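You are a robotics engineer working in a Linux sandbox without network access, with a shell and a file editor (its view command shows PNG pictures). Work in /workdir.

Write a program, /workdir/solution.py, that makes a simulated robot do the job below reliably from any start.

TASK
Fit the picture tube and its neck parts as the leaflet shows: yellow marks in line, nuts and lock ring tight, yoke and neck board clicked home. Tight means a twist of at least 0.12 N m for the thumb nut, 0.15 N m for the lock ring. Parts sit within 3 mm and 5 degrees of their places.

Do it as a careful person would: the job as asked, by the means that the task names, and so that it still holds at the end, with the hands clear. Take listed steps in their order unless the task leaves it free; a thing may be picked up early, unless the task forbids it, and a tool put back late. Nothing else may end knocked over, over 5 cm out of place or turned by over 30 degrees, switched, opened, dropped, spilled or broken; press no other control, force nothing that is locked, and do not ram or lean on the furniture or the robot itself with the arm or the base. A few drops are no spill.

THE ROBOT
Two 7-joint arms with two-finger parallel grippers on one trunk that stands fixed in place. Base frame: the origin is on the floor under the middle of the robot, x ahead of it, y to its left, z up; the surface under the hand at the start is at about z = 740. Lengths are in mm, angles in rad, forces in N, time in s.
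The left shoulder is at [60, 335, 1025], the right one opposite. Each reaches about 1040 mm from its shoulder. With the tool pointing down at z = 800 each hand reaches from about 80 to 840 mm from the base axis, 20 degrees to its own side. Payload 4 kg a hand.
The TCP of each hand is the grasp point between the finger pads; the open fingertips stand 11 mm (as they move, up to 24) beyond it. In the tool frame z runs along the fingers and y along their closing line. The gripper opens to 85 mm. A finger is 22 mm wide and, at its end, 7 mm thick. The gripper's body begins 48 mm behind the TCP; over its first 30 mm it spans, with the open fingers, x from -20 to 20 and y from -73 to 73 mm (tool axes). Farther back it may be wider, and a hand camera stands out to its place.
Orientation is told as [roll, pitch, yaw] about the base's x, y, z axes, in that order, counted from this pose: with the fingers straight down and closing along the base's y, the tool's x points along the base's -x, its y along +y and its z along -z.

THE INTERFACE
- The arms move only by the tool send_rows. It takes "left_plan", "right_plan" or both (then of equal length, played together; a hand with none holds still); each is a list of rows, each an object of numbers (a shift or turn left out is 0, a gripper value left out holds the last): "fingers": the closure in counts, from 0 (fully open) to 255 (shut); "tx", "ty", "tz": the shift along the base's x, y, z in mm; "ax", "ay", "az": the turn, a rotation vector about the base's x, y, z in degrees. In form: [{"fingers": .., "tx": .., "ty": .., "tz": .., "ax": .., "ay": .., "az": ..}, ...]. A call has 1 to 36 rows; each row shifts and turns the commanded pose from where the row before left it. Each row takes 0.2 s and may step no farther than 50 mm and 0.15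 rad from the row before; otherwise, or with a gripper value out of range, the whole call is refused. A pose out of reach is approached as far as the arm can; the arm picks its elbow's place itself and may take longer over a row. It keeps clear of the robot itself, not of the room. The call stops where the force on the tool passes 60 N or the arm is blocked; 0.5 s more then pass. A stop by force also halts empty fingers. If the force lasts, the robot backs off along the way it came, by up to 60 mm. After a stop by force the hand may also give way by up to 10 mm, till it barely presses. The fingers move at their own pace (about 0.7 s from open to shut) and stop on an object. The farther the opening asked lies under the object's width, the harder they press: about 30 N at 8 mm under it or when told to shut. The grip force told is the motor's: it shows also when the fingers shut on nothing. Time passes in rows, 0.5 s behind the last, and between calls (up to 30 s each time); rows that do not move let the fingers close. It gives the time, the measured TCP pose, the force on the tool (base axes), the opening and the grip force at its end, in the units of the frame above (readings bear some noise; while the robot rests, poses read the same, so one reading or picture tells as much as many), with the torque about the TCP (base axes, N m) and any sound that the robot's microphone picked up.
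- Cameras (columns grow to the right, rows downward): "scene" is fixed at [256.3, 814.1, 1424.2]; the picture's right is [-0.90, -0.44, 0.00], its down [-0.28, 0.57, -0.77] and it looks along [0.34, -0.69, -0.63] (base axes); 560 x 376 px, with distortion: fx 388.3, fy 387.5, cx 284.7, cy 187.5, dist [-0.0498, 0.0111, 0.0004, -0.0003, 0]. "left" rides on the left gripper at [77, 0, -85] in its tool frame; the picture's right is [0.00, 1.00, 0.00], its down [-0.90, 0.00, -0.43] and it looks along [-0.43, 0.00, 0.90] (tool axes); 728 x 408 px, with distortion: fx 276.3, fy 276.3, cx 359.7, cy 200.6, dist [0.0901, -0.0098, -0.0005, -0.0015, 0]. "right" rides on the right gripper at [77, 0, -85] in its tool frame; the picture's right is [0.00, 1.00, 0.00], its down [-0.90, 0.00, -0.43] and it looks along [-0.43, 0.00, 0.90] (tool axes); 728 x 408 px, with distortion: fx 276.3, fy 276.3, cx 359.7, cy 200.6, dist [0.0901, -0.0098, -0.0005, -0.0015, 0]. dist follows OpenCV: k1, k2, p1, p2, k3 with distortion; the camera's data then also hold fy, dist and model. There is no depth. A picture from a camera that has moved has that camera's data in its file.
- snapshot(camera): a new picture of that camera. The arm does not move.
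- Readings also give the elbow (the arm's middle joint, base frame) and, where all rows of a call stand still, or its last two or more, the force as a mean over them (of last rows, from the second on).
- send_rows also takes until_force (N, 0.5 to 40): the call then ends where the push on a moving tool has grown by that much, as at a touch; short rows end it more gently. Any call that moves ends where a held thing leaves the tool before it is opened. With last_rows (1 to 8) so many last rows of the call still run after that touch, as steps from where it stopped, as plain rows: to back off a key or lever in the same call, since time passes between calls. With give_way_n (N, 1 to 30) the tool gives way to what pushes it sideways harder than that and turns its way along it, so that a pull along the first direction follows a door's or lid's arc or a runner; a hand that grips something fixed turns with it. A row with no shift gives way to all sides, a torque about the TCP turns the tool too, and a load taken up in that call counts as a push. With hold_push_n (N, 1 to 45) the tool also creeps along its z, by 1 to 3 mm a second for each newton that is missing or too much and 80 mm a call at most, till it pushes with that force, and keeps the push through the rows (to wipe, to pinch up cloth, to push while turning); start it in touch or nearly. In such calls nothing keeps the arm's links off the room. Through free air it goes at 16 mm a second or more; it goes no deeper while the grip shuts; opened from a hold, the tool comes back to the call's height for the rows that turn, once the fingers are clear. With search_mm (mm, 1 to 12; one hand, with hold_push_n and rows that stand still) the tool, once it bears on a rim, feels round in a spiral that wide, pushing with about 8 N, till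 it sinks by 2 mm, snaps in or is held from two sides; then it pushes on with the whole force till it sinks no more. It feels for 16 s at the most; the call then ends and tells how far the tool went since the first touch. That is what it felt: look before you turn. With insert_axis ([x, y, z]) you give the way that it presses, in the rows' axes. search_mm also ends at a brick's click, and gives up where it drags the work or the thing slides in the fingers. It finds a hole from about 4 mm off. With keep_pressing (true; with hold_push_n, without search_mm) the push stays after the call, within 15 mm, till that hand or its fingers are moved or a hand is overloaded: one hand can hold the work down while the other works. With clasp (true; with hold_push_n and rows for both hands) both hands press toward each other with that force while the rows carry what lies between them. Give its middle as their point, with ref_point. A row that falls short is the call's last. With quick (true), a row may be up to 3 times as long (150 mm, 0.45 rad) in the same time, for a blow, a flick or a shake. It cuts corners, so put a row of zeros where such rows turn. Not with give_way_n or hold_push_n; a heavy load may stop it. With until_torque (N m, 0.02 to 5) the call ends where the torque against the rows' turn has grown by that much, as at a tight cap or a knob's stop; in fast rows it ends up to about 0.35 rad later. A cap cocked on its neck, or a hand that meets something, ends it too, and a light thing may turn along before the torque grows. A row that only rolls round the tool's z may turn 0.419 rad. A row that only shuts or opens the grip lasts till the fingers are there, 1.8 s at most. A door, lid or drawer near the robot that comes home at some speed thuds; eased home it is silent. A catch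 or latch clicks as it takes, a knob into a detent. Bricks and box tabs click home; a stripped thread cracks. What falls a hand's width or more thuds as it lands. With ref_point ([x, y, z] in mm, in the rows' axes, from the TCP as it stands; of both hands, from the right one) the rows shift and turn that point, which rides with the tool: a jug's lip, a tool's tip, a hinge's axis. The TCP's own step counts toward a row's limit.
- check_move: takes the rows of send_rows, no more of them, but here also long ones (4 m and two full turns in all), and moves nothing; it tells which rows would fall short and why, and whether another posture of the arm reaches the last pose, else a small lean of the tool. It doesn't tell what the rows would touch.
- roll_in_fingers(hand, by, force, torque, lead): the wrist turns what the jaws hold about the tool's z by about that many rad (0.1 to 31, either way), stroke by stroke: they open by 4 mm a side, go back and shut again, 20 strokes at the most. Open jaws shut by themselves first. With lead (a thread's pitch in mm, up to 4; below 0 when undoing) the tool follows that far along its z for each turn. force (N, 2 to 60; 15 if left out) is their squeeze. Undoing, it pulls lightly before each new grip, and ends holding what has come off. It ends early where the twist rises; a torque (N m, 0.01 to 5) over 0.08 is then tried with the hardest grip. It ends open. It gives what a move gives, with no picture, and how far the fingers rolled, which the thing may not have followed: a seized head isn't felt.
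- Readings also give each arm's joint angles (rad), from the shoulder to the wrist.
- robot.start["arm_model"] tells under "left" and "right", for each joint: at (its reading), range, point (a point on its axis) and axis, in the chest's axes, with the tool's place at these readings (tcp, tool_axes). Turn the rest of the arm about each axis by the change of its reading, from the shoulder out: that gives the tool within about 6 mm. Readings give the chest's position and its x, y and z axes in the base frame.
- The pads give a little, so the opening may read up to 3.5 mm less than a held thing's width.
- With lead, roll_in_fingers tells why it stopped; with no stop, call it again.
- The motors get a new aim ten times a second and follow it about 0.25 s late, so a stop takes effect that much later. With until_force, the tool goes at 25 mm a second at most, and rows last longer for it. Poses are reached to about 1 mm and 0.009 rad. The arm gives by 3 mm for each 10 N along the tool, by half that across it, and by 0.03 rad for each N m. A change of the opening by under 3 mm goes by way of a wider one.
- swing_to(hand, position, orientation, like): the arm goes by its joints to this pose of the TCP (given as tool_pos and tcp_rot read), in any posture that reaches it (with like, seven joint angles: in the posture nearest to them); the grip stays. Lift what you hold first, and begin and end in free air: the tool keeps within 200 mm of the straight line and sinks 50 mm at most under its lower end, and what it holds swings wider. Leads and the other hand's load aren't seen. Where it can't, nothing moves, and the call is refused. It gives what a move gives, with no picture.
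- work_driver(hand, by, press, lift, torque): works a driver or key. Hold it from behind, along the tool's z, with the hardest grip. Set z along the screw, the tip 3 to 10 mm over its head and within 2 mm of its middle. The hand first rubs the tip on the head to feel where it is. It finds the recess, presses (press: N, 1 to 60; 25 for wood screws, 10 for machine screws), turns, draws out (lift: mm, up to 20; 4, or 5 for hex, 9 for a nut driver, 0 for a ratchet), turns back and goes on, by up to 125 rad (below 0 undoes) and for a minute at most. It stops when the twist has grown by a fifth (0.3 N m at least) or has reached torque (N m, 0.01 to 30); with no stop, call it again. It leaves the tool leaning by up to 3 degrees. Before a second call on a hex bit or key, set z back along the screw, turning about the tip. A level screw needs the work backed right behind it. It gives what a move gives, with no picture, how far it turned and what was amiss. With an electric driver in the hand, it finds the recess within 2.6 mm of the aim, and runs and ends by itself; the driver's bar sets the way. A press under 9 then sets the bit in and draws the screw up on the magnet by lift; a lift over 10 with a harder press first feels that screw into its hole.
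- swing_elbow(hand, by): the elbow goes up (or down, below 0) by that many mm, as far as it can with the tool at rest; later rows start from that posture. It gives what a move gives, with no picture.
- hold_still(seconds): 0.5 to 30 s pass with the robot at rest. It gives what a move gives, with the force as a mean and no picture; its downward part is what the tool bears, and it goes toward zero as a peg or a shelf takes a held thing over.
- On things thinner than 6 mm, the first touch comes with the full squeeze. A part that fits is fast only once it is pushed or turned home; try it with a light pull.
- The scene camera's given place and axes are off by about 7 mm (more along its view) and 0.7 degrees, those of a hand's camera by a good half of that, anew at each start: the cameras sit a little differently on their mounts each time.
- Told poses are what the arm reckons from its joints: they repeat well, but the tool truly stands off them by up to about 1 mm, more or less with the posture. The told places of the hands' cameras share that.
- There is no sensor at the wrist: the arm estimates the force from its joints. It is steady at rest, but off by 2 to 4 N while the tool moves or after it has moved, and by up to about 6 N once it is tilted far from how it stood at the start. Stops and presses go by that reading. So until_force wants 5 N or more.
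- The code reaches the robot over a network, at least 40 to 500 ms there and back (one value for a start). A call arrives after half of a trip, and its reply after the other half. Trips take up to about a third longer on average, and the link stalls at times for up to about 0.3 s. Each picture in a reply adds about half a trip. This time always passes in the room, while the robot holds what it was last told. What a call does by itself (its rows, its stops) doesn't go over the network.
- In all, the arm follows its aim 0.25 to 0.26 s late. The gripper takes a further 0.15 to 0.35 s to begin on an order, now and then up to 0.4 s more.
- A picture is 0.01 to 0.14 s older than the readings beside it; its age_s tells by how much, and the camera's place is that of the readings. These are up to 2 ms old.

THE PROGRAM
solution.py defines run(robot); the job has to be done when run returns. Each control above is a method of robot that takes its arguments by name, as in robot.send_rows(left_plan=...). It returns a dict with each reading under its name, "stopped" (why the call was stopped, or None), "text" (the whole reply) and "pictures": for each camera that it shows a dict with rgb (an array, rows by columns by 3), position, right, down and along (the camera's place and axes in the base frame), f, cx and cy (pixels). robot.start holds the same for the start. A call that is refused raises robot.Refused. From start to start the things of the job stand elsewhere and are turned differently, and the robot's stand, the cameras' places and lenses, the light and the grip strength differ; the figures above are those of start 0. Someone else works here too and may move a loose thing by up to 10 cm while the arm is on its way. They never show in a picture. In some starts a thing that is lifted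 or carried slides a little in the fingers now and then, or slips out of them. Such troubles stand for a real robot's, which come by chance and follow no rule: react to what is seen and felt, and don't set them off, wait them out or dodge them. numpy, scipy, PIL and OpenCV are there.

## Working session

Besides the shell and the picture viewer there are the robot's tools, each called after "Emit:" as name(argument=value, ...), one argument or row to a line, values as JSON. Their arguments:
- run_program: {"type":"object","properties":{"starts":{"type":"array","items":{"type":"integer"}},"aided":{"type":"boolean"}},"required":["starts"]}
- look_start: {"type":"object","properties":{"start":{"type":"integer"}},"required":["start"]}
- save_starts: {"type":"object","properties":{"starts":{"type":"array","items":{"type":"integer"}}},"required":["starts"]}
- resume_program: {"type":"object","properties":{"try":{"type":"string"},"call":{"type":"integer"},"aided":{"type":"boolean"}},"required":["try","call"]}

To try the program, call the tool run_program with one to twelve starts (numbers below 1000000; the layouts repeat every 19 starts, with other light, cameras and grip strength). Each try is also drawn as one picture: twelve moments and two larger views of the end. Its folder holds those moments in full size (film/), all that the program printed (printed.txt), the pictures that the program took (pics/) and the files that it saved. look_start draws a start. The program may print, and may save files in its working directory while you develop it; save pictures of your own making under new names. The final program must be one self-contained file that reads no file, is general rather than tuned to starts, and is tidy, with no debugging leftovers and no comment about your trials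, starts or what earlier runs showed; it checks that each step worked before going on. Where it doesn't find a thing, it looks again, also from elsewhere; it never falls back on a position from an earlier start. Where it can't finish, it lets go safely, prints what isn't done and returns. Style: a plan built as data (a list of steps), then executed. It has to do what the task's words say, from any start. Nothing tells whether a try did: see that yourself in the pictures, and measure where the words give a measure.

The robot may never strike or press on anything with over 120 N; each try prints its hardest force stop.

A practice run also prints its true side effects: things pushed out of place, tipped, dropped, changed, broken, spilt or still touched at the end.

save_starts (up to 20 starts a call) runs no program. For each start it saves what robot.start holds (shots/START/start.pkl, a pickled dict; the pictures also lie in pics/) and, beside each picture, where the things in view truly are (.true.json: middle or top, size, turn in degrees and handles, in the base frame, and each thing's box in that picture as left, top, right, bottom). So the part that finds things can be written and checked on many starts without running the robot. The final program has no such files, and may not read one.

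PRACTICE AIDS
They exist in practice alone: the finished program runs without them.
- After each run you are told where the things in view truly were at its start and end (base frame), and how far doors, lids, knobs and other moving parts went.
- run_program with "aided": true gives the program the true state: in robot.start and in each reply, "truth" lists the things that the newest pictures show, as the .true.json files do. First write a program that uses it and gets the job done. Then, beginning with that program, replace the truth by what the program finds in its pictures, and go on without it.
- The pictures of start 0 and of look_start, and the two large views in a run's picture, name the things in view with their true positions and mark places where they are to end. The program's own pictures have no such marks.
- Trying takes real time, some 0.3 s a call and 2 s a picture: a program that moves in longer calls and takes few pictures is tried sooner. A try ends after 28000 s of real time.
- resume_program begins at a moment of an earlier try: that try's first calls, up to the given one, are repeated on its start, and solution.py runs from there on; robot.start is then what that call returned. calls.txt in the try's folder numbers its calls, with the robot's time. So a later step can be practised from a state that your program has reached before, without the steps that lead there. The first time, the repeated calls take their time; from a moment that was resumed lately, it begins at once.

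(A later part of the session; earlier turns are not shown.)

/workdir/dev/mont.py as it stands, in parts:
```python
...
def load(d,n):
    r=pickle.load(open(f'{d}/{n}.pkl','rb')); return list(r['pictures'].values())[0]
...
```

```bash
cd /workdir; cat dev/dims.py dev/lib.py dev/base.py dev/tab.py; cat dev/measure.py
```

```text
# parametric versions of the models, for measuring
def m_front(d):
    x0,x1,w,h,t,f=d['x0'],d['x1'],d['w'],d['h'],d['t'],d['f']; wx,wy=d['wx'],d['wy']
    s=[box((x0,x1),(-w,-w+t),(0,h),'red'),box((x0,x1),(w-t,w),(0,h),'red'),box((x0,x0+t),(-w,w),(0,h),'red'),box((x1-t,x1),(-w,w),(0,h),'red'),
       box((x0,x1),(-w,-wy),(0,f),'red'),box((x0,x1),(wy,w),(0,f),'red'),box((x0,-wx),(-w,w),(0,f),'red'),box((wx,x1),(-w,w),(0,f),'red'),
       box((-d['mx'],d['mx']),(-w,d['my']),(f,f+.3),'yellow'),box((-d['mx'],d['mx']),(-w-.3,-w+t+.3),(d['mz'],h+.3),'yellow'),
       drum(22,(f,13),'metal',top=13,x=122,y=28,traced=False),drum(12,(13,21),'black',x=122,y=28,traced=False),box((105,143),(-62,-16),(f,f+1.6),'brown',traced=False)]
    for sx in(-1,1):
        for sy in(-1,1):
            s+=[drum(7,(f,d['bh']),'red',x=sx*d['sx'],y=sy*d['sy']),drum(d['sr'],(d['bh'],d['sh']-2),'metal',x=sx*d['sx'],y=sy*d['sy']),drum(d['sr'],(d['sh']-2,d['sh']),'metal',top=1.5,x=sx*d['sx'],y=sy*d['sy'])]
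    return Model(s,3)
D_front=dict(x0=-98,x1=152,w=82,h=20,t=2.5,f=3,wx=50,wy=38,mx=11,my=-62,mz=8,bh=25,sx=80,sy=64,sr=2.5,sh=39)
def m_tube(d):
    a,b,c=d['a'],d['b'],d['c']
    neck=lambda r,z: oblong(r+.01,r+.01,r,z)
    s=[Solid(oblong(a-1,b-1,c,0),oblong(a,b,c,d['z1']),'glass',traced=False),Solid(oblong(a+.8,b+.8,c+.8,d['z1']),oblong(a+.8,b+.8,c+.8,d['z2']),'metal'),
       Solid(oblong(a,b,c,d['z2']),oblong(d['a3'],d['b3'],d['c3'],d['z3']),'glass'),
       Solid(oblong(d['a3'],d['b3'],d['c3'],d['z3']),oblong(d['a4'],d['b4'],d['c4'],d['z4']),'black'),
       Solid(oblong(d['a4'],d['b4'],d['c4'],d['z4']),neck(d['r5'],d['z5']),'black'),
       drum(d['r5'],(d['z5'],d['z6']),'glass',top=d['r6']),drum(11,(d['z6'],176),'clear',traced=False),drum(6,(176,d['pz']-.3),'clear',traced=False),drum(d['pr'],(d['pz']-.3,d['pz']),'white'),
       box((-d['mx'],d['mx']),(-b-1.1,-b),(d['z1']+.5,d['z2']-.5),'yellow'),
       box((-d['lx'],d['lx']),(-d['lh'],d['lh']),(-.5,0.2),'yellow',at=frame((0,d['ly'],d['lz']),(d['la'],0,0)))]
    for sx in(-1,1):
        for sy in(-1,1):
            at=shift(sx*d['sx'],sy*d['sy'])@spin(bearing((sx*80,sy*d['ea'])))
            zs=(d['ez'],d['ez']+d['et'])
            s+=[drum(d['er'],zs,'metal',bore=d['eh'],at=at),box((-32,-5),(-d['ew'],d['ew']),zs,'metal',at=at)]
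    return Model(s,2.5)
D_tube=dict(a=62,b=50,c=18,z1=10,z2=27,a3=60,b3=48,c3=18,z3=38,a4=42,b4=36,c4=24,z4=64,r5=26,z5=77,r6=12,z6=105,pr=4.5,pz=185,mx=10,lx=13,lh=9,ly=-43.8,lz=48,la=65,sx=80,sy=64,ez=21.5,et=1.6,er=9,eh=3.5,ew=7)
def m_yoke(d):
    return Model([drum(d['r0'],(0,d['z0']),'white'),drum(d['r1'],(d['z0'],d['z1']),'copper',top=d['r2']),drum(d['r3'],(d['z1'],d['z2']),'black'),
        drum(d['r4'],(d['z2'],d['z3']),'white',bore=11.6),box((-d['bx'],d['bx']),(d['by'],-18),(d['bz0'],d['bz1']),'yellow')])
D_yoke=dict(r0=29,z0=6,r1=28.5,z1=26,r2=22,r3=21,z2=38,r4=13,z3=74,bx=11,by=-29,bz0=22,bz1=34)
def m_ring(d,c='green'):
    return Model([drum(d['r'],(0,d['h']),c,bore=d['b']),box((19,d['tx']),(-d['tw'],d['tw']),(0,d['h']),c)],1.2)
D_ring=dict(r=21,h=4,b=14,tx=30,tw=4)
def m_lock(d): return Model([drum(d['r'],(0,d['h']),'black',bore=d['b'])],1.2)
D_lock=dict(r=20,h=12,b=14)
def m_nut(d): return Model([drum(d['r0'],(0,d['z']),'brass'),drum(d['r'],(d['z'],d['h']),'brass'),drum(d['b'],(-.05,d['h']+.05),'hole')],1)
D_nut=dict(r0=6.5,z=7,r=8,h=18,b=2.7)
def m_board(d):
    z=d['z']+1.6
    return Model([drum(d['sr'],(0,d['z']),'white'),box((-d['w'],d['w']),(-d['w'],d['w']),(d['z'],z),'brown'),box((-d['bx'],d['bx']),(d['by0'],d['by1']),(z,d['h']),'white'),
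        box((-d['yx'],d['yx']),(d['yy0'],d['yy1']),(z,d['yh']),'yellow')])
D_board=dict(sr=13,z=12,w=25,bx=8,by0=-11,by1=11,h=28,yx=11,yy0=-24,yy1=-17,yh=21)

def m_fing(d,gap):
    half=gap/2+d['g']; tip=d['tip']-57.15+np.sqrt(57.15**2-(gap/2-d['g0'])**2); s=[]
    for side in(spin(0),spin(180)):
        for y0,y1,c in((0,d['p'],'black'),(d['p'],d['t'],'metal')):
            o=np.array([(-d['w'],tip-d['l']),(d['w'],tip-d['l']),(d['w'],tip-d['cz']),(d['w']-d['cx'],tip),(-d['w']+d['cx'],tip),(-d['w'],tip-d['cz'])])
            flat=side@np.array([[1,0,0,0],[0,0,-1,0],[0,1,0,0],[0,0,0,1.]])
            s.append(Solid(np.c_[o,[-half-y1]*6],np.c_[o,[-half-y0]*6],c,at=flat))
        s.append(box((-d['bw'],d['bw']),(half+d['t'],half+14),(tip-45,tip-d['bt']),'black',at=side,traced=False))
        s.append(box((-19.5,19.5),(half+3,half+25),(tip-70,tip-36),'black',at=side,traced=False))
    return Model(s,1)
D_fing=dict(g=0,tip=24,g0=6.2,p=1.3,t=6.8,w=11,l=37.5,cz=3,cx=2,bw=7.5,bt=4)
import pickle,glob,json,sys,time,numpy as np
np.set_printoptions(suppress=True,precision=2,linewidth=200)
for _f in sorted(glob.glob('/workdir/src/[a-z]_*.py')): exec(compile(open(_f).read(),_f,'exec'))
def draw(view,items,sc=2,box_=None,hand=False,reach=3):
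    im=np.clip(view.image*140,0,255).astype(np.uint8)[:,:,::-1]
    if box_ is None and items:
        q=np.concatenate([view.project(place(p,m.corners)) for m,p in items]); lo=np.clip(q.min(0)-12,0,[700,380]).astype(int); hi=np.clip(q.max(0)+12,lo+20,[728,408]).astype(int); box_=[*lo,*hi]
    if box_ is None: box_=[0,0,728,408]
    im=im[box_[1]:box_[3],box_[0]:box_[2]]
    if sc>20: sc=sc/max(im.shape[:2])
    im=cv2.resize(im,None,fx=sc,fy=sc,interpolation=cv2.INTER_CUBIC)
    f=lambda q:tuple(np.round(((q-box_[:2])+.5)*sc-.5).astype(int))
    for m,p in items:
        l=outline(view,m,p,by_hand=not hand); q,w=trace(l,reach)
        for a,b,c in zip(view.project(l.points),q,w): cv2.circle(im,f(a),1,(0,255,0) if c>0 and np.linalg.norm(a-b)<1 else (0,255,255) if c>0 else (255,0,255),-1)
    return im
def sheet(ims,out='/workdir/dev/v.png',cols=3):
    h=max(i.shape[0] for i in ims); w=max(i.shape[1] for i in ims)
    ims=[cv2.copyMakeBorder(i,0,h-i.shape[0],0,w-i.shape[1],0) for i in ims]
    while len(ims)%cols: ims.append(np.zeros_like(ims[0]))
    cv2.imwrite(out,np.vstack([np.hstack(ims[i:i+cols]) for i in range(0,len(ims),cols)]))
import numpy as np, cv2, pickle, json
from scipy.spatial.transform import Rotation as Rot
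R0=np.diag([-1.,1,-1])
def rays(p,uv):
    K=np.array([[p['f'],0,p['cx']],[0,p.get('fy',p['f']),p['cy']],[0,0,1]])
    n=cv2.undistortPointsIter(np.array(uv,float).reshape(-1,1,2),K,np.array(p['dist'],float),None,None,(3,30,1e-9)).reshape(-1,2)
    M=np.array([p['right'],p['down'],p['along']])
    return np.c_[n,np.ones(len(n))]@M
def onz(p,uv,z):
    d=rays(p,uv); o=np.array(p['position']); return o+d*((z-o[2])/d[:,2:3])
def proj(p,X):
    M=np.array([p['right'],p['down'],p['along']]); c=(np.array(X,float).reshape(-1,3)-p['position'])@M.T
    x,y=c[:,0]/c[:,2],c[:,1]/c[:,2]; k1,k2,p1,p2,k3=p['dist']; r=x*x+y*y; g=1+k1*r+k2*r*r+k3*r**3
    return np.c_[p['f']*(x*g+2*p1*x*y+p2*(r+2*x*x))+p['cx'],p.get('fy',p['f'])*(y*g+p1*(r+2*y*y)+2*p2*x*y)+p['cy']]
def pose(r,h): return np.array(r[h+'_tool_pos'],float), Rot.from_euler('xyz',r[h+'_tcp_rot']).as_matrix()@R0
def ori(yaw=0,pitch=0,roll=0): return Rot.from_euler('xyz',[roll,pitch,yaw],degrees=True).as_matrix()@R0
class Arm:
    def __init__(s,robot,h):
        s.r=robot; s.h=h; s.p,s.R=pose(robot.start,h); s.last=robot.start
    def go(s,p=None,R=None,f=None,step=40,astep=8,**kw):
        p=s.p if p is None else np.array(p,float); R=s.R if R is None else R
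        d=p-s.p; rv=Rot.from_matrix(R@s.R.T).as_rotvec(degrees=True)
        n=max(1,int(np.ceil(max(np.linalg.norm(d)/step,np.linalg.norm(rv)/astep))))
        row=dict(zip(['tx','ty','tz','ax','ay','az'],[float(v) for v in np.r_[d/n,rv/n]]))
        if f is not None: row['fingers']=f
        while n>0:
            k=min(n,36); n-=k
            s.last=s.r.send_rows(**{s.h+'_plan':[row]*k},**kw)
            if s.last['stopped']: break
        s.p,s.R=p,R
        q,Q=pose(s.last,s.h)
        if s.last['stopped'] or np.linalg.norm(q-p)>4:
            print('STOP',s.last['stopped'],q,p); s.p,s.R=q,Q
        return s.last
    def snap(s,name=None,cam=None):
        r=s.r.snapshot(camera=cam or s.h); p=r['pictures'][cam or s.h]
        if name: pickle.dump(r,open(name+'.pkl','wb'))
        return p
class Arm2(Arm):
    yaw=0.; pitch=0.
    def to(s,p=None,yaw=None,pitch=None,f=None,step=45,astep=8,**kw):
        p=s.p if p is None else np.array(p,float); yaw=s.yaw if yaw is None else yaw; pitch=s.pitch if pitch is None else pitch
        res=Rot.from_matrix(s.R@ori(s.yaw,s.pitch).T).as_rotvec(degrees=True)
        n=max(1,int(np.ceil(max(np.linalg.norm(p-s.p)/step,(np.linalg.norm(res)+np.hypot(yaw-s.yaw,pitch-s.pitch))/astep))))
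        rows=[]; Rp=s.R
        for i in range(1,n+1):
            Ri=Rot.from_rotvec(res*(1-i/n),degrees=True).as_matrix()@ori(s.yaw+(yaw-s.yaw)*i/n,s.pitch+(pitch-s.pitch)*i/n)
            row=dict(zip(['tx','ty','tz','ax','ay','az'],[float(v) for v in np.r_[(p-s.p)/n,Rot.from_matrix(Ri@Rp.T).as_rotvec(degrees=True)]])); Rp=Ri
            if f is not None: row['fingers']=f
            rows.append(row)
        for i in range(0,n,36):
            s.last=s.r.send_rows(**{s.h+'_plan':rows[i:i+36]},**kw)
            if s.last['stopped']: break
        s.p,s.R,s.yaw,s.pitch=p,Rp,yaw,pitch
        q,Q=pose(s.last,s.h)
        if s.last['stopped'] or np.linalg.norm(q-p)>4:
            print('STOP',s.last['stopped'],q,p,[l for l in s.last['text'].split(chr(10)) if 'reach' in l or 'allow' in l]); s.p,s.R=q,Q
        return s.last
    def view(s,T,d,yaw,pitch,name,off=12):
        R=ori(yaw,pitch); a=np.radians(25.5-off); C=np.array(T)-d*(R@np.array([-np.sin(a),0,np.cos(a)]))
        r=s.to(C-R@np.array([77,0,-85.]),yaw,pitch)
        q=s.r.snapshot(camera=s.h); q['read']={k:v for k,v in r.items() if k not in('pictures','truth')}
        pickle.dump(q,open(name+'.pkl','wb'))
        print(name,r[s.h+'_tool_pos'],yaw,pitch,r[s.h+'_joint angles'],r[s.h+'_elbow'],r[s.h+'_force'],r['time'])
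import json,pickle,numpy as np,cv2
for s in range(19):
    st=pickle.load(open(f'shots/{s}/start.pkl','rb'))
    th={}
    for c in ['scene','left','right']:
        for t in json.load(open(f'shots/{s}/pics/000_{c}.true.json'))['things']:
            th[(t['name'],tuple(t['centre']))]=t
    print('---',s,'scene',st['pictures']['scene']['position'],st['pictures']['scene']['rgb'].shape,round(st['pictures']['scene']['f']),'L',st['left_tool_pos'],'R',st['right_tool_pos'],st['pictures']['left']['rgb'].shape,st['pictures']['left']['f'],st['chest position'])
    print('; '.join(f"{t['name'].replace('magnet ring','')} {[int(x) for x in t['centre']]} {t['yaw']:.0f}" + (f" {t['size']}" if 'magnet' not in t['name'] and 'nut' not in t['name'] else '') for k,t in sorted(th.items())))
exec(open('/workdir/dev/lib.py').read()); exec(open('/workdir/dev/dims.py').read())
st=pickle.load(open('shots/15/start.pkl','rb')); eyes={h:Eye(st['pictures'][h]) for h in('left','right')}
def lv(n,d='runs/005_start15'):
    r=pickle.load(open(f'{d}/{n}.pkl','rb')); h=list(r['pictures'])[0]; return View(eyes[h],r['pictures'][h],r['read'][h+'_finger_gap'])
def bundle(objs,cal=(),reaches=(6,5,4,3,2,2,2),verbose=True,dprior=2.):
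    # objs: dicts mk,d,free,pose,views,sig
    for reach in reaches:
        cols={}; n=0
        for k,o in enumerate(objs):
            cols['p',k]=n; n+=6
            for f in o['free']:
                if (o['mk'],f) not in cols: cols[o['mk'],f]=n; n+=1
        for h in cal: cols[id(eyes[h])]=n; n+=6
        H=np.zeros((n,n)); g=np.zeros(n); stats=[]
        for k,o in enumerate(objs):
            m=o['mk'](o['d']); dm={}
            for f in o['free']:
                for e in(.02,-.02,.004,-.004):
                    m2=o['mk']({**o['d'],f:o['d'][f]+e})
                    if len(m2.points)==len(m.points): dm[f]=(m2.points-m.points)/e; break
                else: dm[f]=m.points*0
            for v in o['views']:
                pose=v.tool@o['pose'] if o.get('tool') else o['pose']
                l=outline(v,m,pose,by_hand=not o.get('tool'),most=2000); q,w=trace(l,reach)
                if not len(w): continue
                px=v.project(l.points); r=((q-px)*l.normals).sum(1); w=w*np.clip(1-(r/(reach*.8+.3))**2,0,1)**2
                J=np.zeros((len(r),n)); Jp=sensitivity(l,l.points,pose); J[:,cols['p',k]:cols['p',k]+6]=Jp
                for f in o['free']: J[:,cols[o['mk'],f]]=(Jp[:,:3]*dm[f][l.index]).sum(1)
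                if id(v.eye) in cols: J[:,cols[id(v.eye)]:cols[id(v.eye)]+6]=-sensitivity(l,l.points,v.camera)
                H+=J.T@(J*w[:,None]); g+=J.T@(w*r); stats.append((len(r),(w>0).mean().round(2),np.sqrt((w*r*r).sum()/(w.sum()+1e-9)).round(2)))
            i=cols['p',k]; H[i:i+6,i:i+6]+=np.diag(1/np.array(o['sig'],float)**2)
        x=np.linalg.solve(H+np.eye(n)*dprior,g); done=set()
        for k,o in enumerate(objs):
            i=cols['p',k]; o['pose']=o['pose']@frame(x[i:i+3],x[i+3:i+6])
            for f in o['free']:
                if (o['mk'],f) not in done: o['d'][f]+=x[cols[o['mk'],f]]; done.add((o['mk'],f))
        for h in cal: i=cols[id(eyes[h])]; eyes[h].mount=eyes[h].mount@frame(x[i:i+3],x[i+3:i+6])
    if verbose:
        print([tuple(map(float,s)) for s in stats])
        for o in objs: print(o['mk'].__name__,o['pose'][:3,3],round(yaw_of(o['pose']),2),round(tilt_of(o['pose']),2),{k:round(float(v),2) for k,v in o['d'].items()})
        for h in cal: print(h,eyes[h].mount[:3,3]-MOUNT[:3,3],turn_of(inverse(MOUNT)@eyes[h].mount))
FLAT=(10,10,1e-4,1e-4,1e-4,10)
```

View /workdir/start0/pics/000_scene.png

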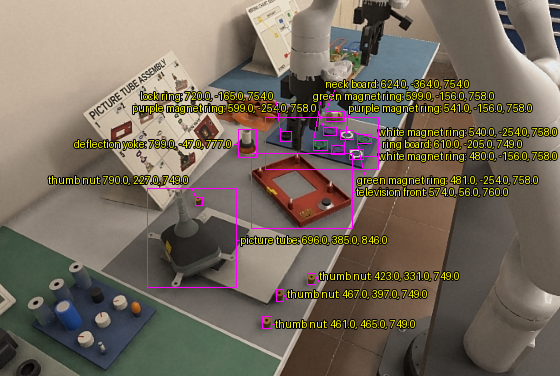

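```bash
cd /workdir; python3 dev/tab.py | cut -c1-900; cat shots/0/pics/000_left.true.json | head -c 1800; python3 -c "
import pickle
for f in ('dev/cal1.pkl','dev/cal2.pkl'):
    try:
        d=pickle.load(open(f,'rb')); print(f,d)
    except Exception as e: print(f,e)
" | head -c 5000
```

```text
--- 0 scene [ 256.3  814.1 1424.2] (376, 560, 3) 388 L [517.8, 164.0, 992.9] R [496.0, -223.2, 1041.1] (408, 728, 3) 276.3 [0.1, 0.0, 1024.8]
deflection yoke [799, -47, 777] 39 [58.0, 58.0, 74.0]; green  [481, -254, 758] -76; green  [599, -156, 758] 104; lock ring [720, -165, 754] 66 [40.0, 40.0, 12.0]; neck board [624, -364, 754] -42 [50.0, 50.0, 28.0]; picture tube [696, 385, 846] 148 [178.0, 146.0, 185.0]; purple  [541, -156, 758] 80; purple  [599, -254, 758] -100; ring board [610, -205, 749] -90 [180.0, 330.0, 19.0]; television front [574, 56, 760] 148 [250.0, 164.0, 39.0]; thumb nut [423, 331, 749] -141; thumb nut [461, 465, 749] -14; thumb nut [467, 397, 749] -43; thumb nut [790, 227, 749] 45; white  [480, -156, 758] 92; white  [540, -254, 758] -88
--- 1 scene [ 466.4   64.4 1854.7] (376, 560, 3) 410 L [533.8, 104.1, 985.3] R [514.4, -358.9, 1026.7] (408, 728, 3) 276.3 [-0.2, -0.1, 1024.8]
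deflection yoke [639, -385, 777] -18 [58.0, 58.0, 74.0]; green  [531, -304, 758] -76; green  [649, -206, 758] 104; lock ring [735, -357, 751] 105 [40.0, 40.0, 12.0]; neck board [551, -40, 754] 174 [50.0, 50.0, 28.0]; picture tube [740, 337, 846] 45 [178.0, 146.0, 185.0]; purple  [591, -206, 758] 80; purple  [649, -304, 758] -100; ring board [660, -255, 749] -90 [180.0, 330.0, 19.0]; television front [748, 35, 760] 68 [250.0, 164.0, 39.0]; thumb nut [506, 173, 749] -63; thumb nut [516, 14, 749] 32; thumb nut [542, 59, 749] -58; thumb nut [593, 118, 749] 163; white  [530, -206, 758] 92; white  [590, -304, 758] -88
--- 2 scene [ 235.9  -33.  2215.8] (376, 560, 3) 480 L [543.3, -1.1, 1077.4] R [520.7, -447.0, 1036.9] (408, 728, 3) 276.3 [-0.0, 0.1, 1025.0]
deflection yoke [640, -467, 777] -129 [58.0, 58.0, 74.0]; green  [431, -354, 758] -76; green  [549, -256, 758] 104; lock ring [514, 65, 746] 101 [40.0, 40.0, 12.0]; neck board [686, -309, 762] -101 [50.0, 50.0, 28.0]; picture tube [677, 304, 846] -24 [178.0, 146.0, 185.0]; purple  [491, -256, 758] 80; purple  [549, -354, 758] -100; ring board [560, -305, 749] -90 [180.0, 330.0, 19.0]; television front [578, -117, 760] 1 [250.0, 164.0, 39.0]; thumb nut [379, 170, 749] -47; thumb nut [585, 64, 749] -83; thumb nut [647, 4, 749] 139; thumb nut [674, 183, 757] -156; white  [430, -256, 758] 92; white  [490, -354, 758] -88
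--- 3 scene [ 497.3  729.6 1510.7] (376, 560, 3) 429 L [543.2, 18.6, 1074.0] R [436.1, -323.9, 1063.5] (408, 728, 3) 276.3 [0.0, 0.2, 1024.9]
deflection yoke [705, -384, 777] -107 [58.0, 58.0, 74.0]; green  [481, -304, 758] -76; green  [599, -206, 758] 104; lock ring [819, -166, 746] -2 [40.0, 40.0, 12.0]; neck board [780, -63, 754] -110 [50.0, 50.0, 28.0]; picture tube [655, 347, 846] -60 [178.0, 146.0, 185.0]; purple  [541, -206, 758] 80; purple  [599, -304, 758] -100; ring board [610, -255, 749] -90 [180.0, 330.0, 19.0]; television front [625, 13, 760] 91 [250.0, 164.0, 39.0]; thumb nut [470, 355, 747] 108; thumb nut [486, -66, 749] 26; thumb nut [504, 61, 749] -69; thumb nut [744, 32, 749] 48; white  [480, -206, 758] 92; white  [540, -304, 758] -88
--- 4 scene [ 418.2  734.4 1477.1] (376, 560, 3) 421 L [541.3, 50.9, 1086.2] R [450.7, -303.6, 1055.2] (408, 728, 3) 276.3 [-0.1, -0.1, 1024.7]
deflection yoke [546, -216, 785] -14 [58.0, 58.0, 74.0]; green  [333, -319, 758] -73; green  [445, -213, 758] 107; lock ring [652, -46, 746] 42 [40.0, 40.0, 12.0]; neck board [581, -337, 762] 28 [50.0, 50.0, 28.0]; picture tube [572, 307, 846] -78 [178.0, 146.0, 185.0]; purple  [387, -216, 758] 83; purple  [451, -312, 758] -97; ring board [459, -262, 749] -87 [180.0, 330.0, 19.0]; television front [520, 30, 760] -89 [250.0, 164.0, 39.0]; thumb nut [321, 295, 749] 8; thumb nut [367, 124, 749] -51; thumb nut [392, 30, 749] 24; thumb nut [420, 210, 757] -32; white  [326, -220, 758] 95; white  [392, -315, 758] -85
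--- 5 scene [ 192.3   -9.3 1828.3] (376, 560, 3) 413 L [448.0, 102.0, 1066.2] R [516.0, -457.0, 1010.1] (408, 728, 3) 276.3 [-0.0, -0.1, 1024.9]
deflection yoke [590, -223, 785] -31 [58.0, 58.0, 74.0]; green  [384, -350, 758] -77; green  [503, -253, 758] 103; lock ring [708, -77, 746] -106 [40.0, 40.0, 12.0]; neck board [546, -441, 754] -47 [50.0, 50.0, 28.0]; picture tube [586, 323, 844] -18 [178.0, 146.0, 185.0]; purple  [445, -252, 758] 79; purple  [502, -351, 758] -101; ring board [514, -302, 749] -91 [180.0, 330.0, 19.0]; television front [568, -23, 760] 83 [250.0, 164.0, 39.0]; thumb nut [410, -17, 749] 99; thumb nut [420, 42, 749] -27; thumb nut [433, 99, 749] 166; thumb nut [440, 373, 749] -95; white  [384, -251, 758] 91; white  [443, -351, 758] -89
--- 6 scene [ -39.8 -898.2 1131.4] (376, 560, 3) 480 L [457.7, 44.9, 1006.7] R [453.8, -432.5, 1037.7] (408, 728, 3) 276.3 [-0.1, -0.1, 1024.8]
deflection yoke [622, -209, 777] -180 [58.0, 58.0, 74.0]; green  [331, -404, 758] -76; green  [449, -306, 758] 104; lock ring [467, -482, 746] -160 [40.0, 40.0, 12.0]; neck board [567, -465, 754] -20 [50.0, 50.0, 28.0]; picture tube [536, 230, 846] -78 [178.0, 146.0, 185.0]; purple  [391, -306, 758] 80; purple  [449, -404, 758] -100; ring board [460, -355, 749] -90 [180.0, 330.0, 19.0]; television front [426, -107, 760] 93 [250.0, 164.0, 39.0]; thumb nut [356, 99, 747] 100; thumb nut [405, 289, 757] -170; thumb nut [423, 54, 749] -78; thumb nut [641, 32, 749] 156; white  [330, -306, 758] 92; white  [390, -404, 758] -88
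--- 7 scene [ 310.1 -100.2 1853.3] (376, 560, 3) 311 L [522.1, 149.3, 1018.3] R [431.7, -330.6, 1076.1] (408, 728, 3) 276.3 [0.0, -0.1, 1024.8]
deflection yoke [685, -157, 781] -171 [58.0, 58.0, 74.0]; green  [381, -304, 758] -76; green  [499, -206, 758] 104; lock ring [563, -378, 746] 9 [40.0, 40.0, 12.0]; neck board [428, -413, 754] 80 [50.0, 50.0, 28.0]; picture tube [596, 375, 843] 84 [178.0, 146.0, 185.0]; purple  [441, -206, 758] 80; purple  [499, -304, 758] -100; television front [495, 4, 760] 100 [250.0, 164.0, 39.0]; thumb nut [364, -1, 749] -41; thumb nut [446, 443, 749] -179; thumb nut [487, 258, 757] 0; thumb nut [665, 198, 757] 32; tube board [527, 278, 747] -90 [190.0, 280.0, 14.0]; white  [380, -206, 758] 92; white  [440, -304, 758] -88
--- 8 scene [ 113.7  730.9 1413.4] (376, 560, 3) 445 L [528.2, 126.5, 1018.3] R [473.7, -266.2, 1037.7] (408, 728, 3) 276.3 [-0.1, 0.0, 1024.9]
deflection yoke [642, -293, 785] 90 [58.0, 58.0, 74.0]; green  [381, -254, 758] -76; green  [499, -156, 758] 104; lock ring [715, -124, 746] 75 [40.0, 40.0, 12.0]; neck board [445, -355, 754] -62 [50.0, 50.0, 28.0]; picture tube [616, 237, 843] 17 [178.0, 146.0, 185.0]; purple  [441, -156, 758] 80; purple  [499, -254, 758] -100; ring board [510, -205, 749] -90 [180.0, 330.0, 19.0]; television front [577, 35, 760] -175 [250.0, 164.0, 39.0]; thumb nut [348, 362, 749] -28; thumb nut [355, -34, 749] -138; thumb nut [394, 414, 757] 124; thumb nut [398, 99, 749] -84; white  [380, -156, 758] 92; white  [440, -254, 758] -88
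--- 9 scene [ 220.2 -106.7 1782.4] (376, 560, 3) 477 L [537.1, 82.1, 1014.5] R [536.7, -347.1, 985.1] (408, 728, 3) 276.3 [-0.2, -0.0, 1024.9]
deflection yoke [759, -87, 777] 0 [58.0, 58.0, 74.0]; green  [431, -304, 758] -76; green  [549, -206, 758] 104; lock ring [637, -387, 746] 42 [40.0, 40.0, 12.0]; neck board [441, -54, 754] -115 [50.0, 50.0, 28.0]; picture tube [641, 326, 846] 103 [178.0, 146.0, 185.0]; purple  [491, -206, 758] 80; purple  [549, -304, 758] -100; ring board [560, -255, 749] -90 [180.0, 330.0, 19.0]; television front [608, 16, 760] -90 [250.0, 164.0, 39.0]; thumb nut [470, 143, 749] -79; thumb nut [484, 98, 749] -116; thumb nut [508, 387, 749] 66; thumb nut [513, 300, 757] -24; white  [430, -206, 758] 92; white  [490, -304, 758] -88
--- 10 scene [ -18.1 -467.2 1610. ] (376, 560, 3) 480 L [449.4, 95.5, 1086.7] R [448.8, -306.3, 1087.5] (408, 728, 3) 276.3 [-0.1, 0.0, 1024.8]
deflection yoke [541, -198, 785] 5 [58.0, 58.0, 74.0]; green  [331, -304, 758] -76; green  [449, -206, 758] 104; lock ring [324, -99, 746] -33 [40.0, 40.0, 12.0]; neck board [594, -285, 762] -93 [50.0, 50.0, 28.0]; picture tube [587, 375, 843] -52 [178.0, 146.0, 185.0]; purple  [391, -206, 758] 80; purple  [449, -304, 758] -100; ring board [460, -255, 749] -90 [180.0, 330.0, 19.0]; television front [522, 7, 760] -25 [250.0, 164.0, 39.0]; thumb nut [284, 160, 749] -142; thumb nut [290, 444, 749] 105; thumb nut [320, 4, 749] 116; thumb nut [320, 283, 749] 19; white  [330, -206, 758] 92; white  [390, -304, 758] -88
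--- 11 scene [ 344.2   35.  1863.1] (376, 560, 3) 480 L [530.2, 119.6, 979.4] R [554.4, -416.9, 991.9] (408, 728, 3) 276.3 [-0.1, 0.0, 1024.6]
deflection yoke [537, -468, 777] 92 [58.0, 58.0, 74.0]; green  [431, -354, 758] -76; green  [549, -256, 758] 104; lock ring [400, -182, 746] 116 [40.0, 40.0, 12.0]; neck board [682, -418, 754] -129 [50.0, 50.0, 28.0]; picture tube [680, 283, 846] 20 [178.0, 146.0, 185.0]; purple  [491, -256, 758] 80; purple  [549, -354, 758] -100; ring board [560, -305, 749] -90 [180.0, 330.0, 19.0]; television front [617, -40, 760] 113 [250.0, 164.0, 39.0]; thumb nut [424, 25, 749] -98; thumb nut [432, 368, 749] 92; thumb nut [459, 252, 747] 95; thumb nut [543, 316, 757] 56; white  [430, -256, 758] 92; white  [490, -354, 758] -88
--- 12 scene [ 178.2  848.5 1469.8] (376, 560, 3) 376 L [477.6, 258.8, 1011.4] R [502.8, -207.2, 981.8] (408, 728, 3) 276.3 [-0.1, -0.0, 1024.9]
deflection yoke [535, -269, 781] -35 [58.0, 58.0, 74.0]; green  [331, -204, 758] -76; green  [449, -106, 758] 104; lock ring [642, 5, 746] 51 [40.0, 40.0, 12.0]; neck board [327, -319, 754] -142 [50.0, 50.0, 28.0]; picture tube [601, 390, 843] 157 [178.0, 146.0, 185.0]; purple  [391, -106, 758] 80; purple  [449, -204, 758] -100; ring board [460, -155, 749] -90 [180.0, 330.0, 19.0]; television front [451, 131, 760] 4 [250.0, 164.0, 39.0]; thumb nut [316, 441, 749] -2; thumb nut [343, 524, 749] -119; thumb nut [378, 487, 749] -86; thumb nut [635, 122, 749] 102; white  [330, -106, 758] 92; white  [390, -204, 758] -88
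--- 13 scene [ 304.9  160.  1822.9] (376, 560, 3) 421 L [468.1, 276.5, 1051.7] R [512.0, -181.0, 1023.5] (408, 728, 3) 276.3 [-0.1, -0.1, 1024.7]
deflection yoke [767, 187, 777] 100 [58.0, 58.0, 74.0]; green  [431, -204, 758] -76; green  [549, -106, 758] 104; lock ring [569, -294, 746] 151 [40.0, 40.0, 12.0]; neck board [679, -56, 759] 0 [50.0, 50.0, 28.0]; picture tube [609, 451, 846] -153 [178.0, 146.0, 185.0]; purple  [491, -106, 758] 80; purple  [549, -204, 758] -100; ring board [560, -155, 749] -90 [180.0, 330.0, 19.0]; television front [600, 110, 760] -90 [250.0, 164.0, 39.0]; thumb nut [382, 185, 749] -23; thumb nut [448, 275, 749] -160; thumb nut [457, 326, 757] 144; thumb nut [707, 265, 749] 14; white  [430, -106, 758] 92; white  [490, -204, 758] -88
--- 14 scene [ 314.3  230.8 1804.5] (376, 560, 3) 409 L [512.0, 181.9, 1009.3] R [510.0, -188.0, 983.8] (408, 728, 3) 276.3 [0.0, 0.1, 1024.9]
deflection yoke [639, -134, 785] 146 [58.0, 58.0, 74.0]; green  [381, -254, 758] -76; green  [499, -156, 758] 104; lock ring [561, -268, 754] 170 [40.0, 40.0, 12.0]; neck board [480, -332, 754] 0 [50.0, 50.0, 28.0]; picture tube [619, 344, 846] -168 [178.0, 146.0, 185.0]; purple  [441, -156, 758] 80; purple  [499, -254, 758] -100; ring board [510, -205, 749] -90 [180.0, 330.0, 19.0]; television front [588, 61, 760] 177 [250.0, 164.0, 39.0]; thumb nut [409, 16, 749] 157; thumb nut [466, 393, 757] 10; thumb nut [485, 460, 749] 25; thumb nut [543, 222, 749] 152; white  [380, -156, 758] 92; white  [440, -254, 758] -88
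--- 15 scene [ 285.8  793.1 1475.6] (376, 560, 3) 391 L [517.1, 166.8, 1007.5] R [510.8, -187.7, 1046.9] (408, 728, 3) 276.3 [-0.1, -0.1, 1024.8]
deflection yoke [805, -44, 777] -115 [58.0, 58.0, 74.0]; green  [479, -263, 758] -76; green  [597, -164, 758] 104; lock ring [717, -130, 754] -18 [40.0, 40.0, 12.0]; neck board [519, -63, 754] 165 [50.0, 50.0, 28.0]; picture tube [651, 340, 846] -84 [178.0, 146.0, 185.0]; purple  [539, -164, 758] 80; purple  [597, -263, 758] -100; ring board [608, -214, 749] -90 [180.0, 330.0, 19.0]; television front [650, 60, 760] -90 [250.0, 164.0, 39.0]; thumb nut [510, 194, 749] -90; thumb nut [535, 471, 749] -25; thumb nut [549, 380, 757] 115; thumb nut [791, 105, 749] 50; white  [478, -164, 758] 92; white  [538, -263, 758] -88
--- 16 scene [ 148.2 -764.7 1467.7] (376, 560, 3) 398 L [375.0, 22.2, 1017.6] R [530.3, -490.6, 1028.6] (408, 728, 3) 276.3 [-0.1, 0.0, 1024.9]
deflection yoke [685, -355, 785] -75 [58.0, 58.0, 74.0]; green  [431, -404, 758] -76; green  [549, -306, 758] 104; lock ring [436, -508, 746] 93 [40.0, 40.0, 12.0]; neck board [634, -454, 759] -47 [50.0, 50.0, 28.0]; picture tube [587, 85, 843] -98 [178.0, 146.0, 185.0]; purple  [491, -306, 758] 80; purple  [549, -404, 758] -100; ring board [560, -355, 749] -90 [180.0, 330.0, 19.0]; television front [570, -135, 760] -13 [250.0, 164.0, 39.0]; thumb nut [384, -5, 749] -139; thumb nut [402, -131, 749] -18; thumb nut [453, 19, 749] -146; thumb nut [588, 288, 749] -173; white  [430, -306, 758] 92; white  [490, -404, 758] -88
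--- 17 scene [ 344.    41.5 1877.5] (376, 560, 3) 432 L [376.9, 6.9, 1011.2] R [446.5, -310.2, 1083.8] (408, 728, 3) 276.3 [0.0, -0.1, 1024.7]
deflection yoke [525, -418, 777] -19 [58.0, 58.0, 74.0]; green  [431, -304, 758] -76; green  [549, -206, 758] 104; lock ring [741, 71, 746] -39 [40.0, 40.0, 12.0]; neck board [665, -344, 762] 143 [50.0, 50.0, 28.0]; picture tube [708, 327, 841] 91 [178.0, 146.0, 185.0]; purple  [491, -206, 758] 80; purple  [549, -304, 758] -100; ring board [560, -255, 749] -90 [180.0, 330.0, 19.0]; television front [544, -43, 760] -171 [250.0, 164.0, 39.0]; thumb nut [379, 150, 749] 142; thumb nut [442, 171, 749] -155; thumb nut [487, 176, 749] -150; thumb nut [632, 111, 749] 122; white  [430, -206, 758] 92; white  [490, -304, 758] -88
--- 18 scene [ 453.5  775.1 1493.5] (376, 560, 3) 377 L [452.9, 78.9, 1037.8] R [493.9, -304.6, 1019.4] (408, 728, 3) 276.3 [0.1, -0.0, 1024.8]
deflection yoke [636, -387, 777] -119 [58.0, 58.0, 74.0]; green  [481, -304, 758] -76; green  [599, -206, 758] 104; lock ring [791, -20, 746] 174 [40.0, 40.0, 12.0]; neck board [483, -113, 754] 29 [50.0, 50.0, 28.0]; picture tube [670, 280, 846] -90 [178.0, 146.0, 185.0]; purple  [541, -206, 758] 80; purple  [599, -304, 758] -100; ring board [610, -255, 749] -90 [180.0, 330.0, 19.0]; television front [598, 26, 760] 0 [250.0, 164.0, 39.0]; thumb nut [432, 256, 749] 27; thumb nut [529, 149, 749] -18; thumb nut [544, 418, 749] 60; thumb nut [547, 285, 757] -58; white  [480, -206, 758] 92; white  [540, -304, 758] -88
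{"time_s": 0.0, "things": [{"name": "television front", "centre": [574.0, 56.0, 760.0], "size": [250.0, 164.0, 39.0], "yaw": 148.0, "tilt": 0, "foot_top_z": [740.0, 779.0], "box": [165, 45, 383, 287]}, {"name": "picture tube", "centre": [696.0, 385.0, 846.0], "size": [178.0, 146.0, 185.0], "yaw": 148.0, "tilt": 0, "foot_top_z": [754.0, 939.0], "box": [439, 203, 626, 373]}, {"name": "purple magnet ring", "centre": [541.0, -156.0, 758.0], "size": [51.0, 42.0, 4.0], "yaw": 80.0, "tilt": 0, "foot_top_z": [756.0, 760.0], "box": [38, 139, 98, 178]}, {"name": "purple magnet ring", "centre": [599.0, -254.0, 758.0], "size": [51.0, 42.0, 4.0], "yaw": -100.0, "tilt": 0, "foot_top_z": [756.0, 760.0], "box": [-34, 190, 27, 224]}, {"name": "white magnet ring", "centre": [480.0, -156.0, 758.0], "size": [51.0, 42.0, 4.0], "yaw": 92.0, "tilt": 0, "foot_top_z": [756.0, 760.0], "box": [4, 76, 72, 123]}, {"name": "white magnet ring", "centre": [540.0, -254.0, 758.0], "size": [51.0, 42.0, 4.0], "yaw": -88.0, "tilt": 0, "foot_top_z": [756.0, 760.0], "box": [-45, 137, -3, 177]}, {"name": "green magnet ring", "centre": [481.0, -254.0, 758.0], "size": [51.0, 42.0, 4.0], "yaw": -76.0, "tilt": 0, "foot_top_z": [756.0, 760.0], "box": [-46, 95, -39, 117]}, {"name": "green magnet ring", "centre": [599.0, -156.0, 758.0], "size": [51.0, 42.0, 4.0], "yaw": 104.0, "tilt": 0, "foot_top_z": [756.0, 760.0], "box": [65, 191, 116, 224]}, {"name": "thumb nut", "centre": [461.0, 465.0, 749.0], "size": [16.0, 16.0, 18.0], "yaw": -14.0, "tilt": 0, "foot_top_z": [740.0, 758.0], "box": [638, 72, 675, 92]}, {"name": "thumb nut", "centre": [423.0, 331.0, 749.0], "size": [16.0, 16.0, 18.0], "yaw": -141.0, "tilt": 0, "foot_top_z": [740.0, 758.0], "box": [514, 34, 541, 56]}, {"name": "thumb nut", "centre": [467.0, 397.dev/cal1.pkl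 ({'x0': np.float64(-99.96048027271443), 'x1': np.float64(149.67599203713334), 'w': np.float64(81.83885700378436), 'h': np.float64(19.687113621740874), 't': 2.5, 'f': np.float64(3.9279614643548766), 'wx': np.float64(55.273133456705985), 'wy': np.float64(42.41674664098059), 'mx': np.float64(12.028080167124315), 'my': np.float64(-61.87258548631763), 'mz': np.float64(7.818742584936175), 'bh': np.float64(26.563371204632038), 'sx': np.float64(79.98399080818648), 'sy': np.float64(64.06784712779273), 'sr': np.float64(2.4512747885576407), 'sh': np.float64(39.207709526330014)}, {'a': np.float64(64.51921754807142), 'b': np.float64(51.68372524684887), 'c': np.float64(18.22047226338217), 'z1': np.float64(11.932801866146255), 'z2': np.float64(27.53127839209585), 'a3': np.float64(61.949901442530894), 'b3': np.float64(49.421234926995616), 'c3': np.float64(19.762921838601613), 'z3': np.float64(37.81206975733987), 'a4': np.float64(50.0036934882908), 'b4': np.float64(41.860343230203796), 'c4': np.float64(25.956727187766653), 'z4': np.float64(56.003568557048766), 'r5': np.float64(26.036175732652385), 'z5': np.float64(77.72499104844312), 'r6': np.float64(11.776272273414671), 'z6': np.float64(103.0970862118773), 'pr': np.float64(4.524137131764951), 'pz': np.float64(184.32029390650004), 'mx': np.float64(12.011179605714323), 'lx': np.float64(12.987728094779946), 'lh': np.float64(8.040609362989615), 'ly': np.float64(-46.173164234483224), 'lz': np.float64(47.012366088051486), 'la': np.float64(69.71320074785423), 'sx': 80, 'sy': 64, 'ez': np.float64(21.180273556743522), 'et': 1.6, 'er': np.float64(8.803610580628858), 'eh': np.float64(3.7410596540955345), 'ew': np.float64(6.103480866345156)}, array([[-4.96298882e-03, -8.99229336e-01, -4.37468834e-01,
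         7.82479746e+01],
       [ 9.99983052e-01, -5.79448965e-03,  5.66144046e-04,
        -1.97962681e+00],
       [-3.04400197e-03, -4.37458610e-01,  8.99242853e-01,
        -8.26909525e+01],
       [ 0.00000000e+00,  0.00000000e+00,  0.00000000e+00,
         1.00000000e+00]]))
dev/cal2.pkl ({'a': np.float64(64.51921754807142), 'b': np.float64(51.68372524684887), 'c': np.float64(18.22047226338217), 'z1': np.float64(11.932801866146255), 'z2': np.float64(27.53127839209585), 'a3': np.float64(61.949901442530894), 'b3': np.float64(49.421234926995616), 'c3': np.float64(19.762921838601613), 'z3': np.float64(37.81206975733987), 'a4': np.float64(50.0036934882908), 'b4': np.float64(41.860343230203796), 'c4': np.float64(25.956727187766653), 'z4': np.float64(56.003568557048766), 'r5': np.float64(26.036175732652385), 'z5': np.float64(77.72499104844312), 'r6': np.float64(11.776272273414671), 'z6': np.float64(103.0970862118773), 'pr': np.float64(4.371431231259817), 'pz': np.float64(184.34940853523315), 'mx': np.float64(12.011179605714323), 'lx': np.float64(12.987728094779946), 'lh': np.float64(8.040609362989615), 'ly': np.float64(-46.173164234483224), 'lz': np.float64(47.012366088051486), 'la': np.float64(69.71320074785423), 'sx': 80, 'sy': 64, 'ez': np.float64(21.099354622610488), 'et': 1.6, 'er': np.float64(8.811679642283753), 'eh': np.float64(3.748310884701941), 'ew': np.float64(6.788066150652342), 'ea': np.float64(72.20920096065704)}, {'sr': np.float64(13.0), 'z': np.float64(11.624523759241495), 'w': np.float64(24.962586102482692), 'bx': np.float64(8.840085925993098), 'by0': np.float64(-9.888247686486626), 'by1': np.float64(11.891319167094105), 'h': np.float64(27.666357230748243), 'yx': np.float64(10.936967870334685), 'yy0': np.float64(-23.98051847481735), 'yy1': np.float64(-16.328752311385497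), 'yh': np.float64(20.92714990137325)}, {'r': np.float64(21.03716659365039), 'h': np.float64(3.9580354037269116), 'b': np.float64(14.595308051029637), 'tx': np.float64(29.898718913520025), 'tw': np.float64(3.7374358235496024)}, {'r': np.float64(20.27988116363847), 'h': np.float64(11.541653819331895), 'b': np.float64(14.565046037669791)}, {'r0': np.float64(29.06385203212247), 'z0': np.float64(8.533719681778004), 'r1': np.float64(28.38260210183618), 'z1': np.float64(24.886297440945963), 'r2': np.float64(22.705405655415863), 'r3': np.float64(22.65997784188151), 'z2': np.float64(36.13501582205281), 'r4': np.float64(14.010544436496232), 'z3': np.float64(73.55748261226066), 'bx': np.float64(10.832256206388553), 'by': np.float64(-28.907636393693046), 'bz0': np.float64(20.312916203655256), 'bz1': np.float64(33.81212671149902)}, {'r0': np.float64(6.737615274277172), 'z': np.float64(7.716438564122772), 'r': np.float64(8.17945956466586), 'h': np.float64(17.93753232410032), 'b': np.float64(2.829839410001318)}, array([[-4.96298882e-03, -8.99229336e-01, -4.37468834e-01,
         7.82479746e+01],
       [ 9.99983052e-01, -5.79448965e-03,  5.66144046e-04,
        -1.97962681e+00],
       [-3.04400197e-03, -4.37458610e-01,  8.99242853e-01,
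        -8.26909525e+01],
       [ 0.00000000e+00,  0.00000000e+00,  0.00000000e+00,
         1.00000000e+00]]), array([[ 2.66380989e-03, -9.04220437e-01, -4.27077647e-01,
 
```

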